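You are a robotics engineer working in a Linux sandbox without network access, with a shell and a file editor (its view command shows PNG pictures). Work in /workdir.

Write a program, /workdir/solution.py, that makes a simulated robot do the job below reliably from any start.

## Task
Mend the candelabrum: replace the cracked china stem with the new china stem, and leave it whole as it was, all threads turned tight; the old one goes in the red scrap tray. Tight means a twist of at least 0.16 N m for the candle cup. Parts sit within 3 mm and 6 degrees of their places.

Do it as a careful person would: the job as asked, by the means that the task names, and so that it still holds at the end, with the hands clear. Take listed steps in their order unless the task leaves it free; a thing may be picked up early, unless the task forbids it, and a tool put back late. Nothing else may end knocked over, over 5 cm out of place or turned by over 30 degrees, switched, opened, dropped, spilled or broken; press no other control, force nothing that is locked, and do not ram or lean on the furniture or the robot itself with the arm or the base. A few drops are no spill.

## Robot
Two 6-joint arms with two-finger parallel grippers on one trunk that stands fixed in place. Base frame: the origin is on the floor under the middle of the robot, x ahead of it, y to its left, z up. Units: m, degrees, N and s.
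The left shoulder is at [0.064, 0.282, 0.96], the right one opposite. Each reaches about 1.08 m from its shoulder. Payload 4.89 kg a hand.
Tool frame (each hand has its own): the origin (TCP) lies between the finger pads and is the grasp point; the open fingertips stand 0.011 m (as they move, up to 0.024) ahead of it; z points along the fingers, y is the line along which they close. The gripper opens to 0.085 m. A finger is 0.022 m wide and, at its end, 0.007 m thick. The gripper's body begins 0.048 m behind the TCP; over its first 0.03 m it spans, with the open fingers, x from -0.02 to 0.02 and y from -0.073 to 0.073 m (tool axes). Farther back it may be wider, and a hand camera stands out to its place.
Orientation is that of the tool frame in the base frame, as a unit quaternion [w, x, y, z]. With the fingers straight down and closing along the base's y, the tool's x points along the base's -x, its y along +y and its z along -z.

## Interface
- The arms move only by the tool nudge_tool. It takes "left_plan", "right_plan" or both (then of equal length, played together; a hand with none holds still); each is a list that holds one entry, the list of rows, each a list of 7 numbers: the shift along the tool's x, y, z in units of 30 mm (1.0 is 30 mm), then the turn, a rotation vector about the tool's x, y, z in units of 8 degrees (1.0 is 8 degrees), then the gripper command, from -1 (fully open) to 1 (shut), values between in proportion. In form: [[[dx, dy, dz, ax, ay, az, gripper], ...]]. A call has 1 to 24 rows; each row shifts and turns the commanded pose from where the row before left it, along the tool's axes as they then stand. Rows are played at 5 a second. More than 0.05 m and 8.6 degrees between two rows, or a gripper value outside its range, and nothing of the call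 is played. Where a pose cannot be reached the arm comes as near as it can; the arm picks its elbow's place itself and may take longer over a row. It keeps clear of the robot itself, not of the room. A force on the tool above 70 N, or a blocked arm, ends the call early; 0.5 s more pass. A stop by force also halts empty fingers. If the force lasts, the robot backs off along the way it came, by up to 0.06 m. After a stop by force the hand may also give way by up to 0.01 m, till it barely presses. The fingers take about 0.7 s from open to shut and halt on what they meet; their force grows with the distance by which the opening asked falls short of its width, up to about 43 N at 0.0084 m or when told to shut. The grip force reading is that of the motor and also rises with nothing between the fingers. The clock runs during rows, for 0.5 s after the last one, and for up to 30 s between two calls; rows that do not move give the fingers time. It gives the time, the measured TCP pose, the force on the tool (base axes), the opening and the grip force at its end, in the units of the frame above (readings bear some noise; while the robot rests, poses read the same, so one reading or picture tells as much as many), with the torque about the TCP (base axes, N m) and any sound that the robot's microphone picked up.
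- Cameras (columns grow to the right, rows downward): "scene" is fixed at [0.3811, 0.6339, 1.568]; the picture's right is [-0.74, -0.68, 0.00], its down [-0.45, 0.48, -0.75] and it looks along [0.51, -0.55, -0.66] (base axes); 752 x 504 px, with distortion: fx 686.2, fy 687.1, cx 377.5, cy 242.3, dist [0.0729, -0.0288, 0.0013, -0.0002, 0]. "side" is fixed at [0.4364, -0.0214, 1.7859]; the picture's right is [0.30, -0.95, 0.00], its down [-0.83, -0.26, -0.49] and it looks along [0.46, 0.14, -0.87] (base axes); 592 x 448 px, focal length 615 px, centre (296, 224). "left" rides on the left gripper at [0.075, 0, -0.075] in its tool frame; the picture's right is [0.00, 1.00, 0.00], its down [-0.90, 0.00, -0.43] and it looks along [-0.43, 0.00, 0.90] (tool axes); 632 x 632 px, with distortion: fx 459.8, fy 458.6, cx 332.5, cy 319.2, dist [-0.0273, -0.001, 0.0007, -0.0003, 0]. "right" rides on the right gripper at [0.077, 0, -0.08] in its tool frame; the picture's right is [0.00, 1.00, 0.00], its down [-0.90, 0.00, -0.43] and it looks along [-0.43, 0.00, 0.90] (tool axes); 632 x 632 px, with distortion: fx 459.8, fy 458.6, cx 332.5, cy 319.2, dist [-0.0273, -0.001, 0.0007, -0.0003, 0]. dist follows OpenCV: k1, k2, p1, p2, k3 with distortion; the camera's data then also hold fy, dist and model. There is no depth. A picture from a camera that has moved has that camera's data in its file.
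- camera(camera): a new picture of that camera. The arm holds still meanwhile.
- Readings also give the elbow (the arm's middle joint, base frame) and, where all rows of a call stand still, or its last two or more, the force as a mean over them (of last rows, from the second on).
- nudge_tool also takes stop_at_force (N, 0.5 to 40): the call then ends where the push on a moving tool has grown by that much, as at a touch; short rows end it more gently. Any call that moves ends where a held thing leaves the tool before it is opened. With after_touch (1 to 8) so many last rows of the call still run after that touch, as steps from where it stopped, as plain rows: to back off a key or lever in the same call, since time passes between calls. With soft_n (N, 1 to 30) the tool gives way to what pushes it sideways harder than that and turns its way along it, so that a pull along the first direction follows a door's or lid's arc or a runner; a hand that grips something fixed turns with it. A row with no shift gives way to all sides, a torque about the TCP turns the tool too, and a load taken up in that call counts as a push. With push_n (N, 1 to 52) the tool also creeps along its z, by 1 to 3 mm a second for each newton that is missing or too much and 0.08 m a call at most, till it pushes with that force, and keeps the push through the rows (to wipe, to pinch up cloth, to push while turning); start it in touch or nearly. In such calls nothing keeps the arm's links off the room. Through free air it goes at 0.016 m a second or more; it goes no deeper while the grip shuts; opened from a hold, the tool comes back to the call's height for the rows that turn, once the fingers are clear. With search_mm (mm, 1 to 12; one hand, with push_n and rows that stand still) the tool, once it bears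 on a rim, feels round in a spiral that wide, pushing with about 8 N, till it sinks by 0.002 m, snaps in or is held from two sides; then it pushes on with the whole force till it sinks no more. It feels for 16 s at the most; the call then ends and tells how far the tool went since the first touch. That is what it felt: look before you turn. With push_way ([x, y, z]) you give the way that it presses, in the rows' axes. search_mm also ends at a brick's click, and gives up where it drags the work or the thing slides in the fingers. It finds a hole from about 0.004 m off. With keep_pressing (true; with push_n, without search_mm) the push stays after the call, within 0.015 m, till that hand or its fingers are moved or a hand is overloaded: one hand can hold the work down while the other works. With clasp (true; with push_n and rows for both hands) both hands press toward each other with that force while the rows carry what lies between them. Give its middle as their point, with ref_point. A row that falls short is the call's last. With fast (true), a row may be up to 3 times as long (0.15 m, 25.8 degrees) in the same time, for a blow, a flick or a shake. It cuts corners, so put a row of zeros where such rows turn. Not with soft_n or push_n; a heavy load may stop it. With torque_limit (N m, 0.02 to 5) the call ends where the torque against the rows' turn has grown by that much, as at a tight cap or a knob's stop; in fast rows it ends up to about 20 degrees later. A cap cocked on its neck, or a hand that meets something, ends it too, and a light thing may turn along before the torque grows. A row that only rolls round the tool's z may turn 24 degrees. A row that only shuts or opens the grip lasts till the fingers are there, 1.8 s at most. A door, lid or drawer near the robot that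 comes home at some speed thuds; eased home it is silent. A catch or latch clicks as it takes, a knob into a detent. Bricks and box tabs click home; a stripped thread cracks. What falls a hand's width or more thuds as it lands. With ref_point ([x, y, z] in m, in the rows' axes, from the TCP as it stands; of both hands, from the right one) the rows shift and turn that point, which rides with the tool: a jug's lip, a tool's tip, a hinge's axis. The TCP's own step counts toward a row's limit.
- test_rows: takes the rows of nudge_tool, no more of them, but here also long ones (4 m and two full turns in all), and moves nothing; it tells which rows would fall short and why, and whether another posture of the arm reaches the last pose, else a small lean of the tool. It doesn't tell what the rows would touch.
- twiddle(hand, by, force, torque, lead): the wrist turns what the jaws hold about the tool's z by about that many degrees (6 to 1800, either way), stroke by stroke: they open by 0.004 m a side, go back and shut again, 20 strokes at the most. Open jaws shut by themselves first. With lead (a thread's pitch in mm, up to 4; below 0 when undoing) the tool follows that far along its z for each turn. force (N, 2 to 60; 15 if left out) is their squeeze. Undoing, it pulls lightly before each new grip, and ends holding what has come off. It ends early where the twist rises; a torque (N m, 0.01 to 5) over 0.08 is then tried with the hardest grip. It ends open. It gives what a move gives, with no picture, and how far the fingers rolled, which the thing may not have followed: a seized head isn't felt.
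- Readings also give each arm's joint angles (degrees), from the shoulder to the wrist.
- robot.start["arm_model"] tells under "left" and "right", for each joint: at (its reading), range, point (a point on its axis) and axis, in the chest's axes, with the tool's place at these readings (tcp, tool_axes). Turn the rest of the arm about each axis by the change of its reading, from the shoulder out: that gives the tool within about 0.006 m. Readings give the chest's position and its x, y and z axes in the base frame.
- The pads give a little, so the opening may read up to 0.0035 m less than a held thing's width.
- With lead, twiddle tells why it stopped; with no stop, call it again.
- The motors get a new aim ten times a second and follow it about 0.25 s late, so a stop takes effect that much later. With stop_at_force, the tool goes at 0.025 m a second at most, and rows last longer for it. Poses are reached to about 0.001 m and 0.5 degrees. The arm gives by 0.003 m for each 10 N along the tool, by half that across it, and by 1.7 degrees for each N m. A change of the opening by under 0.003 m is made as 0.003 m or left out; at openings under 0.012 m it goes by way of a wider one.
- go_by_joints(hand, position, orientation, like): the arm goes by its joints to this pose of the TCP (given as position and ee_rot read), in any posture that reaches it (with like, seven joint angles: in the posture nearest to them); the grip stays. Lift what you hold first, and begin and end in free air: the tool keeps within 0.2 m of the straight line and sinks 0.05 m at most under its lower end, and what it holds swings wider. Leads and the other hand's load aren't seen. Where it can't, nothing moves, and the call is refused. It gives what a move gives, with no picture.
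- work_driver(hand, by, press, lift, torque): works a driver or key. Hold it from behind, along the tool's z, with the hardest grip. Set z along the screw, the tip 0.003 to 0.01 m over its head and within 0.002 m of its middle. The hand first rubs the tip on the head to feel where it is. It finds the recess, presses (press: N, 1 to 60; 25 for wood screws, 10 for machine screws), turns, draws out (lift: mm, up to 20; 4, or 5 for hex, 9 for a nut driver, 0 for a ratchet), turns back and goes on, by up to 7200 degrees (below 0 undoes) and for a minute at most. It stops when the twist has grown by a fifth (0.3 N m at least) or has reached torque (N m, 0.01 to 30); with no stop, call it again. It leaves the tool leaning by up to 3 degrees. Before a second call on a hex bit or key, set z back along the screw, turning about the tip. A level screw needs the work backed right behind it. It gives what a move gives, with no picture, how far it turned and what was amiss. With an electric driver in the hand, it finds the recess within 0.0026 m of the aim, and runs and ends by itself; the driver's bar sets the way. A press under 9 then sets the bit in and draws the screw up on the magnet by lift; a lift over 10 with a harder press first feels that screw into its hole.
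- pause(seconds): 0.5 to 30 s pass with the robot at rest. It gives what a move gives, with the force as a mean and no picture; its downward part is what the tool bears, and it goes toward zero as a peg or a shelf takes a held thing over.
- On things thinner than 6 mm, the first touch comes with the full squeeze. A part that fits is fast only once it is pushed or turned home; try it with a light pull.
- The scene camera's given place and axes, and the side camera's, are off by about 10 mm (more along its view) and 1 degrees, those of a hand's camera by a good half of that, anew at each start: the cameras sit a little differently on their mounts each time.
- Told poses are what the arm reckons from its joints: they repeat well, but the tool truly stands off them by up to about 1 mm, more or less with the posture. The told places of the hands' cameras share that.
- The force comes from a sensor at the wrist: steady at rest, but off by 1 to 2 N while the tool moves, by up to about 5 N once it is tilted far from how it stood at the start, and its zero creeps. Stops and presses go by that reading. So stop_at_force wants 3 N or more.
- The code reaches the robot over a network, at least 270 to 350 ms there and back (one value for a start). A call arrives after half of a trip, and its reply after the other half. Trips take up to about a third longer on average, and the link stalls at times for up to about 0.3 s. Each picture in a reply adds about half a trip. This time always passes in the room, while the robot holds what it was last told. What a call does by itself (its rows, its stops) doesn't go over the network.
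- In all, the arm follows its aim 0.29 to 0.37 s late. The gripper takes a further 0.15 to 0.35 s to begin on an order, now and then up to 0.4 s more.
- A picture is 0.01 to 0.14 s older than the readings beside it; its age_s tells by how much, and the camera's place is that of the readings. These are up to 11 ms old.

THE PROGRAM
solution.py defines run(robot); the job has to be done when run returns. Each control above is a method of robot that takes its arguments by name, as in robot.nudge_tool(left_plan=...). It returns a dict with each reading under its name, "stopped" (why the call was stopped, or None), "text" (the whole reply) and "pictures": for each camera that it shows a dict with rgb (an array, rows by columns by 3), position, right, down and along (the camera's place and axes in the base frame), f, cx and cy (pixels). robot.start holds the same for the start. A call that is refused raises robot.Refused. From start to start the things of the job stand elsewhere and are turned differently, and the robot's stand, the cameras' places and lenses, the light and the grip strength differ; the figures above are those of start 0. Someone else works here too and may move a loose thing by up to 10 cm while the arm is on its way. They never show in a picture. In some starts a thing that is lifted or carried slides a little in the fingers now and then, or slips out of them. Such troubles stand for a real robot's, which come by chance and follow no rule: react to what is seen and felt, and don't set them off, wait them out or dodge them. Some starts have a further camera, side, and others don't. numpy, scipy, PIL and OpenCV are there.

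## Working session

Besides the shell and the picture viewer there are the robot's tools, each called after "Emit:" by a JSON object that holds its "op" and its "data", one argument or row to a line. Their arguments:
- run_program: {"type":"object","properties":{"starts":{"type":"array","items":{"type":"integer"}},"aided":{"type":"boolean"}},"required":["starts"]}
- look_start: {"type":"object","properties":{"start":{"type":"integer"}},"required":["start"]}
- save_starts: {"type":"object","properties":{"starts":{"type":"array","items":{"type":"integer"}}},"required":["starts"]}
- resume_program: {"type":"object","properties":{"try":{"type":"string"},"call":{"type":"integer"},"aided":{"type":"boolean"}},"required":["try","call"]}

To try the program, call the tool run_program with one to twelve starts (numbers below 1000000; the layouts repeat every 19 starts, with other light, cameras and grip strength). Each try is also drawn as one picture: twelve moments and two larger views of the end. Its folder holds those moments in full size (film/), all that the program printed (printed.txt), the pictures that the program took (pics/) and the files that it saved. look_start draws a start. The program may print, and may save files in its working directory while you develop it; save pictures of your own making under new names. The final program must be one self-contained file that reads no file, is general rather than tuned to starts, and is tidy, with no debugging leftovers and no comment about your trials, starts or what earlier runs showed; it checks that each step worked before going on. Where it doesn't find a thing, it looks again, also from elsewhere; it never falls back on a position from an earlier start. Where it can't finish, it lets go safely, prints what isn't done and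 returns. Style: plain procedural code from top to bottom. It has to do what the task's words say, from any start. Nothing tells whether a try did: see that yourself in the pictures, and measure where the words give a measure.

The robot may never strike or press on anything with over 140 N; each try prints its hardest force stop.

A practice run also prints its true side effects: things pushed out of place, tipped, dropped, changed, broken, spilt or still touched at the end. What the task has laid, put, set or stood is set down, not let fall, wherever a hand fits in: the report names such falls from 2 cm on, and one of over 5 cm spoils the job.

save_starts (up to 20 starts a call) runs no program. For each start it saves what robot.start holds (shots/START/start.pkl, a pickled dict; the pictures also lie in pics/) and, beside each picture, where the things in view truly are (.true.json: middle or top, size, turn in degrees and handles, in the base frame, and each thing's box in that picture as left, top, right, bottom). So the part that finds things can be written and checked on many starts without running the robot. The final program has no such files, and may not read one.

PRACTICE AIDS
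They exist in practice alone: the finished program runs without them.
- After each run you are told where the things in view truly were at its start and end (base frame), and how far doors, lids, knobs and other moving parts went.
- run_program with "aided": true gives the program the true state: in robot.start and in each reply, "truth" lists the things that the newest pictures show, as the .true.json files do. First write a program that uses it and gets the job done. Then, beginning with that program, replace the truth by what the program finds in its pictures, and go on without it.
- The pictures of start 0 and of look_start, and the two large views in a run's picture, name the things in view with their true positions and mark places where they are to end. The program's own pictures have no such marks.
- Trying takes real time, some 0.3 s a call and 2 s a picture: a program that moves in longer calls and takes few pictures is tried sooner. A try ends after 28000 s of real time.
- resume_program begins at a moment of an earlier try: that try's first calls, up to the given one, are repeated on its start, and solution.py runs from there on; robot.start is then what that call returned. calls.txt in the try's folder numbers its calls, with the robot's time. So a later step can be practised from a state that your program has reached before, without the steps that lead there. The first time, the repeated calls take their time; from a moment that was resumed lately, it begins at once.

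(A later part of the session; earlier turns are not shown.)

Emit:
{"op": "run_program", "data": {
  "starts": [100,101,102,103,104,105,106,107,108,109]
}}

```text
start 100: the program ran to its end; ended at 859 s after 366 calls; force stops 0; side effects: none; picture: runs/021_start100/film.png
truly, at the start (base frame, m): marble foot middle [0.672, 0.121, 0.859], turned -75.0 degrees; new china stem middle [0.802, -0.027, 0.809], turned -172.0 degrees; brass collar middle [0.672, 0.121, 0.891], turned -75.0 degrees; brass arm piece middle [0.672, 0.121, 0.927], turned -75.0 degrees; drip pan middle [0.672, 0.121, 0.93], turned -75.0 degrees; candle cup middle [0.672, 0.121, 0.958], turned -75.0 degrees; cracked china stem middle [0.672, 0.121, 0.843], turned -75.0 degrees; red scrap tray top [0.75, -0.235, 0.773], turned -90.0 degrees; red scrap tray middle [0.75, -0.235, 0.782], turned -90.0 degrees
truly, at the end (base frame, m): marble foot middle [0.671, 0.121, 0.859], turned -75.0 degrees; new china stem middle [0.671, 0.122, 0.843], turned -107.0 degrees; brass collar middle [0.671, 0.121, 0.891], turned -67.0 degrees; brass arm piece middle [0.671, 0.121, 0.927], turned -75.0 degrees; drip pan middle [0.671, 0.121, 0.93], turned -75.0 degrees; candle cup middle [0.671, 0.121, 0.958], turned 165.0 degrees; cracked china stem middle [0.749, -0.236, 0.813], turned -100.0 degrees; red scrap tray top [0.75, -0.235, 0.773], turned -90.0 degrees
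truly, parts that move: jewelry bath switch turns from 0 (shut) to 50 (open) degrees: -0 at the start, -0 to -0 on the way, -0 at the end; ticket press lever turns from 0 (shut) to 45 (open) degrees: -0 at the start, -0 to -0 on the way, -0 at the end; price dial turns from -100 (shut) to 100 (open) degrees: -100 at the start, -100 to -100 on the way, -100 at the end
The old stem slipped out of the fingers.
The candelabrum is mended and the cracked stem is in the tray.

start 101: the program ran to its end; ended at 732 s after 341 calls; force stops 0; side effects: none; picture: runs/021_start101/film.png
truly, at the start (base frame, m): marble foot middle [0.803, 0.069, 0.859], turned -47.0 degrees; new china stem middle [0.874, 0.204, 0.809], turned 47.0 degrees; brass collar middle [0.803, 0.069, 0.891], turned -47.0 degrees; brass arm piece middle [0.803, 0.069, 0.927], turned -47.0 degrees; drip pan middle [0.803, 0.069, 0.93], turned -47.0 degrees; candle cup middle [0.803, 0.069, 0.958], turned -47.0 degrees; cracked china stem middle [0.803, 0.069, 0.843], turned -47.0 degrees; red scrap tray top [0.845, -0.238, 0.773], turned -90.0 degrees
truly, at the end (base frame, m): marble foot middle [0.803, 0.069, 0.859], turned -47.0 degrees; new china stem middle [0.802, 0.068, 0.843], turned 37.0 degrees; brass collar middle [0.803, 0.069, 0.891], turned -51.0 degrees; brass arm piece middle [0.803, 0.069, 0.927], turned -47.0 degrees; drip pan middle [0.802, 0.069, 0.93], turned -47.0 degrees; candle cup middle [0.803, 0.069, 0.958], turned -165.0 degrees; cracked china stem middle [0.847, -0.241, 0.813], turned -61.0 degrees; red scrap tray top [0.845, -0.239, 0.773], turned -90.0 degrees
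truly, parts that move: ticket press lever turns from 0 (shut) to 45 (open) degrees: -0 at the start, -0 to -0 on the way, -0 at the end; jewelry bath switch turns from 0 (shut) to 50 (open) degrees: -0 at the start, -0 to -0 on the way, -0 at the end; price dial turns from -100 (shut) to 100 (open) degrees: -100 at the start, -100 to -100 on the way, -100 at the end
The candelabrum is mended and the cracked stem is in the tray.

start 102: the program ran to its end; ended at 813 s after 370 calls; force stops 0; side effects: none; picture: runs/021_start102/film.png
truly, at the start (base frame, m): marble foot middle [0.798, 0.254, 0.859], turned -130.0 degrees; new china stem middle [0.754, -0.002, 0.809], turned -96.0 degrees; brass collar middle [0.798, 0.254, 0.891], turned -130.0 degrees; brass arm piece middle [0.798, 0.254, 0.927], turned -130.0 degrees; drip pan middle [0.798, 0.254, 0.93], turned -130.0 degrees; candle cup middle [0.798, 0.254, 0.958], turned -130.0 degrees; cracked china stem middle [0.798, 0.254, 0.843], turned -130.0 degrees; red scrap tray top [0.847, -0.109, 0.773], turned -89.0 degrees
truly, at the end (base frame, m): marble foot middle [0.798, 0.255, 0.859], turned -131.0 degrees; new china stem middle [0.799, 0.255, 0.843], turned -78.0 degrees; brass collar middle [0.799, 0.254, 0.891], turned -126.0 degrees; brass arm piece middle [0.798, 0.255, 0.927], turned -131.0 degrees; drip pan middle [0.798, 0.255, 0.93], turned -131.0 degrees; candle cup middle [0.798, 0.255, 0.958], turned 114.0 degrees; cracked china stem middle [0.847, -0.11, 0.813], turned -137.0 degrees; red scrap tray top [0.847, -0.109, 0.773], turned -89.0 degrees
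truly, parts that move: jewelry bath switch turns from 0 (shut) to 50 (open) degrees: -0 at the start, -0 to -0 on the way, -0 at the end; ticket press lever turns from 0 (shut) to 45 (open) degrees: -0 at the start, -0 to -0 on the way, -0 at the end; price dial turns from -100 (shut) to 100 (open) degrees: -100 at the start, -100 to -100 on the way, -100 at the end
The collar slipped out of the fingers.
The candelabrum is mended and the cracked stem is in the tray.

start 103: the program ran to its end; ended at 827 s after 367 calls; force stops 0; side effects: none; picture: runs/021_start103/film.png
truly, at the start (base frame, m): marble foot middle [0.814, 0.259, 0.859], turned -128.0 degrees; new china stem middle [0.747, 0.056, 0.809], turned -30.0 degrees; brass collar middle [0.814, 0.259, 0.891], turned -128.0 degrees; brass arm piece middle [0.814, 0.259, 0.927], turned -128.0 degrees; drip pan middle [0.814, 0.259, 0.93], turned -128.0 degrees; candle cup middle [0.814, 0.259, 0.958], turned -128.0 degrees; cracked china stem middle [0.814, 0.259, 0.843], turned -128.0 degrees; red scrap tray top [0.886, -0.141, 0.773], turned -91.0 degrees
truly, at the end (base frame, m): marble foot middle [0.814, 0.259, 0.859], turned -128.0 degrees; new china stem middle [0.814, 0.259, 0.843], turned -15.0 degrees; brass collar middle [0.815, 0.259, 0.891], turned -138.0 degrees; brass arm piece middle [0.814, 0.259, 0.927], turned -128.0 degrees; drip pan middle [0.814, 0.26, 0.93], turned -128.0 degrees; candle cup middle [0.814, 0.259, 0.958], turned 101.0 degrees; cracked china stem middle [0.888, -0.141, 0.813], turned -149.0 degrees; red scrap tray top [0.886, -0.141, 0.773], turned -91.0 degrees
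truly, parts that move: jewelry bath switch turns from 0 (shut) to 50 (open) degrees: -0 at the start, -0 to -0 on the way, -0 at the end
The old stem slipped out of the fingers.
The candelabrum is mended and the cracked stem is in the tray.

start 104: the program ran to its end; ended at 773 s after 343 calls; force stops 0; side effects: none; picture: runs/021_start104/film.png
truly, at the start (base frame, m): marble foot middle [0.698, 0.261, 0.859], turned -80.0 degrees; new china stem middle [0.612, 0.012, 0.809], turned -11.0 degrees; brass collar middle [0.698, 0.261, 0.891], turned -80.0 degrees; brass arm piece middle [0.698, 0.261, 0.927], turned -80.0 degrees; drip pan middle [0.698, 0.261, 0.93], turned -80.0 degrees; candle cup middle [0.698, 0.261, 0.958], turned -80.0 degrees; cracked china stem middle [0.698, 0.261, 0.843], turned -80.0 degrees; red scrap tray top [0.75, -0.085, 0.773], turned -90.0 degrees; blue felt board middle [0.725, 0.25, 0.773], turned -90.0 degrees
truly, at the end (base frame, m): marble foot middle [0.699, 0.262, 0.859], turned -81.0 degrees; new china stem middle [0.699, 0.262, 0.843], turned 8.0 degrees; brass collar middle [0.699, 0.262, 0.891], turned -80.0 degrees; brass arm piece middle [0.699, 0.262, 0.927], turned -81.0 degrees; drip pan middle [0.699, 0.263, 0.93], turned -81.0 degrees; candle cup middle [0.699, 0.262, 0.958], turned 163.0 degrees; cracked china stem middle [0.752, -0.086, 0.813], turned -102.0 degrees; red scrap tray top [0.75, -0.085, 0.773], turned -90.0 degrees; blue felt board middle [0.725, 0.25, 0.773], turned -90.0 degrees
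truly, parts that move: ticket press lever turns from 0 (shut) to 45 (open) degrees: -0 at the start, -0 to -0 on the way, -0 at the end; jewelry bath switch turns from 0 (shut) to 50 (open) degrees: -0 at the start, -0 to -0 on the way, -0 at the end
The candelabrum is mended and the cracked stem is in the tray.

start 105: the program ran to its end; ended at 855 s after 368 calls; force stops 0; side effects: none; picture: runs/021_start105/film.png
truly, at the start (base frame, m): marble foot middle [0.873, 0.296, 0.859], turned -131.0 degrees; new china stem middle [0.909, 0.096, 0.809], turned -108.0 degrees; brass collar middle [0.873, 0.296, 0.891], turned -131.0 degrees; brass arm piece middle [0.873, 0.296, 0.927], turned -131.0 degrees; drip pan middle [0.873, 0.296, 0.93], turned -131.0 degrees; candle cup middle [0.873, 0.296, 0.958], turned -131.0 degrees; cracked china stem middle [0.873, 0.296, 0.843], turned -131.0 degrees; red scrap tray top [0.9, -0.135, 0.773], turned -90.0 degrees
truly, at the end (base frame, m): marble foot middle [0.875, 0.297, 0.859], turned -132.0 degrees; new china stem middle [0.875, 0.297, 0.843], turned -69.0 degrees; brass collar middle [0.874, 0.297, 0.891], turned -120.0 degrees; brass arm piece middle [0.875, 0.297, 0.927], turned -132.0 degrees; drip pan middle [0.875, 0.297, 0.93], turned -132.0 degrees; candle cup middle [0.875, 0.297, 0.958], turned 115.0 degrees; cracked china stem middle [0.902, -0.136, 0.813], turned -155.0 degrees; red scrap tray top [0.9, -0.135, 0.773], turned -90.0 degrees
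truly, parts that move: ticket press lever turns from 0 (shut) to 45 (open) degrees: -0 at the start, -0 to -0 on the way, -0 at the end; jewelry bath switch turns from 0 (shut) to 50 (open) degrees: -0 at the start, -0 to -0 on the way, -0 at the end; price dial turns from -100 (shut) to 100 (open) degrees: -100 at the start, -100 to -100 on the way, -100 at the end
The new stem slipped out of the fingers.
The candelabrum is mended and the cracked stem is in the tray.

start 106: the program ran to its end; ended at 790 s after 353 calls; force stops 0; side effects: none; picture: runs/021_start106/film.png
truly, at the start (base frame, m): marble foot middle [0.712, 0.262, 0.859], turned -138.0 degrees; new china stem middle [0.698, 0.074, 0.809], turned -77.0 degrees; brass collar middle [0.712, 0.262, 0.891], turned -138.0 degrees; brass arm piece middle [0.712, 0.262, 0.927], turned -138.0 degrees; drip pan middle [0.712, 0.262, 0.93], turned -138.0 degrees; candle cup middle [0.712, 0.262, 0.958], turned -138.0 degrees; cracked china stem middle [0.712, 0.262, 0.843], turned -138.0 degrees; red scrap tray top [0.747, -0.099, 0.773], turned -90.0 degrees
truly, at the end (base frame, m): marble foot middle [0.712, 0.262, 0.859], turned -138.0 degrees; new china stem middle [0.713, 0.261, 0.843], turned -62.0 degrees; brass collar middle [0.713, 0.261, 0.891], turned -138.0 degrees; brass arm piece middle [0.713, 0.262, 0.927], turned -138.0 degrees; drip pan middle [0.712, 0.262, 0.93], turned -138.0 degrees; candle cup middle [0.712, 0.262, 0.958], turned 107.0 degrees; cracked china stem middle [0.749, -0.101, 0.813], turned -160.0 degrees; red scrap tray top [0.747, -0.099, 0.773], turned -90.0 degrees; blue felt board middle [0.721, 0.236, 0.773], turned -90.0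 degrees
truly, parts that move: ticket press lever turns from 0 (shut) to 45 (open) degrees: -0 at the start, -0 to -0 on the way, -0 at the end; price dial turns from -100 (shut) to 100 (open) degrees: -100 at the start, -100 to -100 on the way, -100 at the end
The candelabrum is mended and the cracked stem is in the tray.

start 107: the program ran to its end; ended at 829 s after 377 calls; force stops 0; side effects: none; picture: runs/021_start107/film.png
truly, at the start (base frame, m): marble foot middle [0.877, 0.117, 0.859], turned -101.0 degrees; new china stem middle [0.763, 0.114, 0.809], turned -52.0 degrees; brass collar middle [0.877, 0.117, 0.891], turned -101.0 degrees; brass arm piece middle [0.877, 0.117, 0.927], turned -101.0 degrees; drip pan middle [0.877, 0.117, 0.93], turned -101.0 degrees; candle cup middle [0.877, 0.117, 0.958], turned -101.0 degrees; cracked china stem middle [0.877, 0.117, 0.843], turned -101.0 degrees; red scrap tray top [0.831, -0.108, 0.773], turned 62.0 degrees
truly, at the end (base frame, m): marble foot middle [0.878, 0.117, 0.859], turned -102.0 degrees; new china stem middle [0.878, 0.117, 0.843], turned -44.0 degrees; brass collar middle [0.879, 0.117, 0.891], turned -113.0 degrees; brass arm piece middle [0.879, 0.117, 0.927], turned -102.0 degrees; drip pan middle [0.879, 0.117, 0.93], turned -102.0 degrees; candle cup middle [0.878, 0.117, 0.958], turned 141.0 degrees; cracked china stem middle [0.831, -0.109, 0.813], turned -112.0 degrees; red scrap tray top [0.831, -0.108, 0.773], turned 62.0 degrees
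truly, parts that move: ticket press lever turns from 0 (shut) to 45 (open) degrees: -0 at the start, -0 to -0 on the way, -0 at the end; price dial turns from -100 (shut) to 100 (open) degrees: -100 at the start, -100 to -100 on the way, -100 at the end; jewelry bath switch turns from 0 (shut) to 50 (open) degrees: -0 at the start, -0 to -0 on the way, -0 at the end
The candelabrum is mended and the cracked stem is in the tray.

start 108: the program ran to its end; ended at 783 s after 353 calls; force stops 0; side effects: none; picture: runs/021_start108/film.png
truly, at the start (base frame, m): marble foot middle [0.716, 0.314, 0.859], turned -96.0 degrees; new china stem middle [0.654, 0.117, 0.809], turned -72.0 degrees; brass collar middle [0.716, 0.314, 0.891], turned -96.0 degrees; brass arm piece middle [0.716, 0.314, 0.927], turned -96.0 degrees; drip pan middle [0.716, 0.314, 0.93], turned -96.0 degrees; candle cup middle [0.716, 0.314, 0.958], turned -96.0 degrees; cracked china stem middle [0.716, 0.314, 0.843], turned -96.0 degrees; red scrap tray top [0.75, -0.085, 0.773], turned -90.0 degrees
truly, at the end (base frame, m): marble foot middle [0.718, 0.314, 0.859], turned -97.0 degrees; new china stem middle [0.718, 0.315, 0.843], turned -55.0 degrees; brass collar middle [0.719, 0.314, 0.891], turned -97.0 degrees; brass arm piece middle [0.719, 0.314, 0.927], turned -97.0 degrees; drip pan middle [0.719, 0.314, 0.93], turned -128.0 degrees; candle cup middle [0.718, 0.314, 0.958], turned 139.0 degrees; cracked china stem middle [0.753, -0.085, 0.813], turned -123.0 degrees; red scrap tray top [0.75, -0.085, 0.773], turned -90.0 degrees; blue felt board middle [0.725, 0.25, 0.773], turned -90.0 degrees
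truly, parts that move: ticket press lever turns from 0 (shut) to 45 (open) degrees: -0 at the start, -0 to -0 on the way, -0 at the end; jewelry bath switch turns from 0 (shut) to 50 (open) degrees: -0 at the start, -0 to -0 on the way, -0 at the end; price dial turns from -100 (shut) to 100 (open) degrees: -100 at the start, -100 to -100 on the way, -100 at the end
The candelabrum is mended and the cracked stem is in the tray.

start 109: the program ran to its end; ended at 835 s after 353 calls; force stops 0; side effects: none; picture: runs/021_start109/film.png
truly, at the start (base frame, m): marble foot middle [0.822, 0.121, 0.859], turned -71.0 degrees; new china stem middle [0.894, -0.055, 0.809], turned 1.0 degrees; brass collar middle [0.822, 0.121, 0.891], turned -71.0 degrees; brass arm piece middle [0.822, 0.121, 0.927], turned -71.0 degrees; drip pan middle [0.822, 0.121, 0.93], turned -71.0 degrees; candle cup middle [0.822, 0.121, 0.958], turned -71.0 degrees; cracked china stem middle [0.822, 0.121, 0.843], turned -71.0 degrees; red scrap tray top [0.886, -0.191, 0.773], turned -90.0 degrees
truly, at the end (base frame, m): marble foot middle [0.822, 0.12, 0.859], turned -70.0 degrees; new china stem middle [0.822, 0.12, 0.843], turned 8.0 degrees; brass collar middle [0.823, 0.12, 0.891], turned -68.0 degrees; brass arm piece middle [0.823, 0.12, 0.927], turned -70.0 degrees; drip pan middle [0.823, 0.12, 0.93], turned -71.0 degrees; candle cup middle [0.822, 0.12, 0.958], turned 150.0 degrees; cracked china stem middle [0.888, -0.194, 0.813], turned -85.0 degrees; red scrap tray top [0.886, -0.192, 0.773], turned -90.0 degrees
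truly, parts that move: jewelry bath switch turns from 0 (shut) to 50 (open) degrees: -0 at the start, -0 to -0 on the way, -0 at the end; price dial turns from -100 (shut) to 100 (open) degrees: -100 at the start, -100 to -100 on the way, -100 at the end
The candelabrum is mended and the cracked stem is in the tray.
```

```bash
cd /workdir && ls runs | tail -15 && wc -l solution.py && ls runs/021_start105 && cat runs/021_start105/printed.txt | tail -20 && grep -n -i -E "open\(|truth|pickle|imwrite|start [0-9]" solution.py | head
```

```text
020_start65
020_start67
020_start69
020_start71
020_start75
021_start100
021_start101
021_start102
021_start103
021_start104
021_start105
021_start106
021_start107
021_start108
021_start109
1405 solution.py
calls.txt
film
film.png
pics
printed.txt
solution.py
The new stem slipped out of the fingers.
The candelabrum is mended and the cracked stem is in the tray.
```

View /workdir/runs/021_start105/film.png

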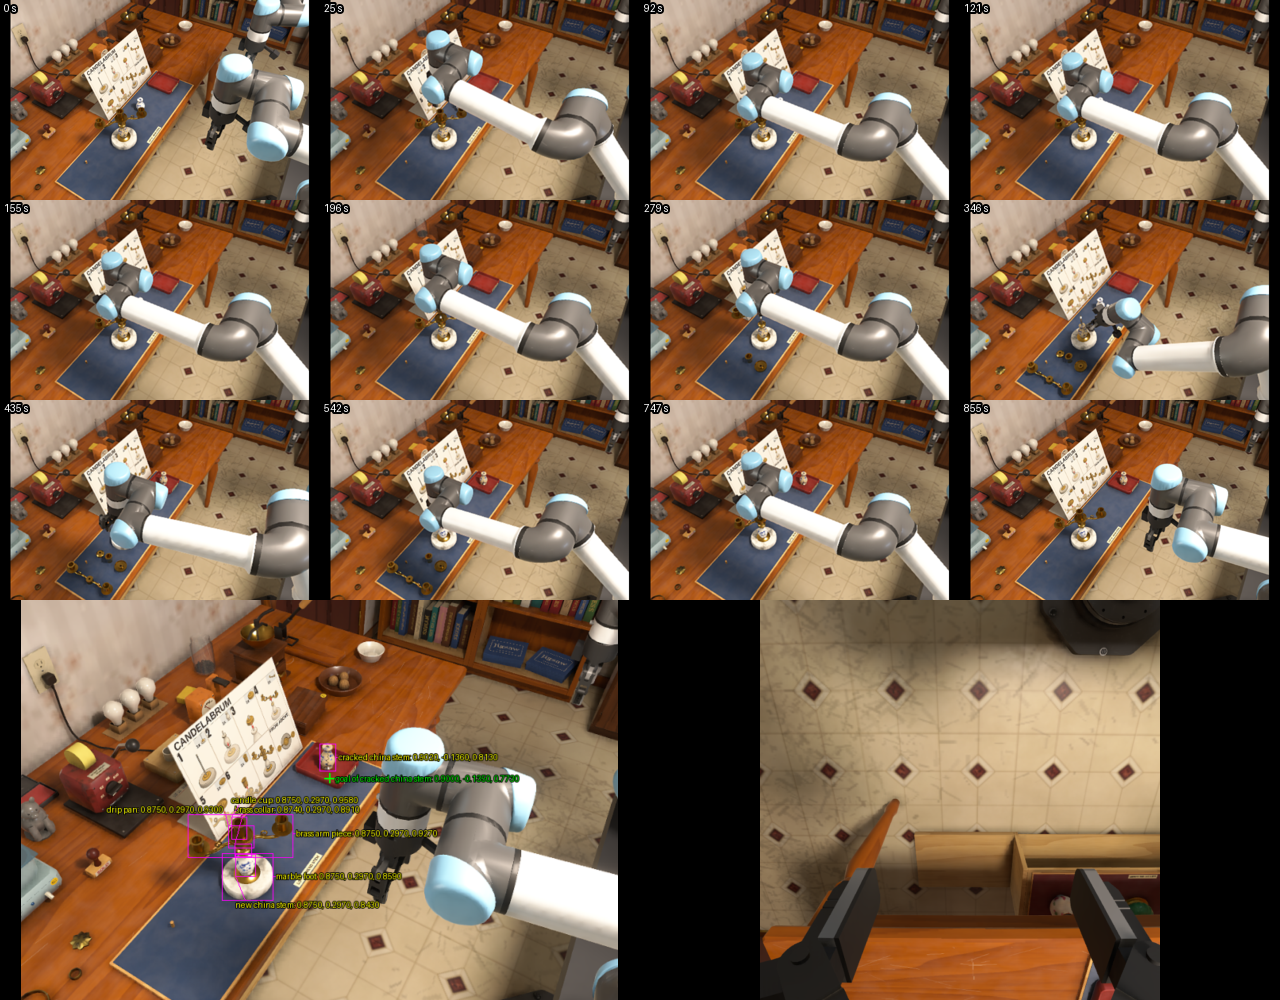

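```bash
cd /workdir && for s in 100 101 102 103 104 105 106 107 108 109; do cmp -s solution.py runs/021_start$s/solution.py && echo "$s same: $(tr '\n' '|' < runs/021_start$s/printed.txt)"; done; python3 -m py_compile solution.py && echo compiles
```

```text
100 same: The old stem slipped out of the fingers.|The candelabrum is mended and the cracked stem is in the tray.|
101 same: The candelabrum is mended and the cracked stem is in the tray.|
102 same: The collar slipped out of the fingers.|The candelabrum is mended and the cracked stem is in the tray.|
103 same: The old stem slipped out of the fingers.|The candelabrum is mended and the cracked stem is in the tray.|
104 same: The candelabrum is mended and the cracked stem is in the tray.|
105 same: The new stem slipped out of the fingers.|The candelabrum is mended and the cracked stem is in the tray.|
106 same: The candelabrum is mended and the cracked stem is in the tray.|
107 same: The candelabrum is mended and the cracked stem is in the tray.|
108 same: The candelabrum is mended and the cracked stem is in the tray.|
109 same: The candelabrum is mended and the cracked stem is in the tray.|
compiles
```

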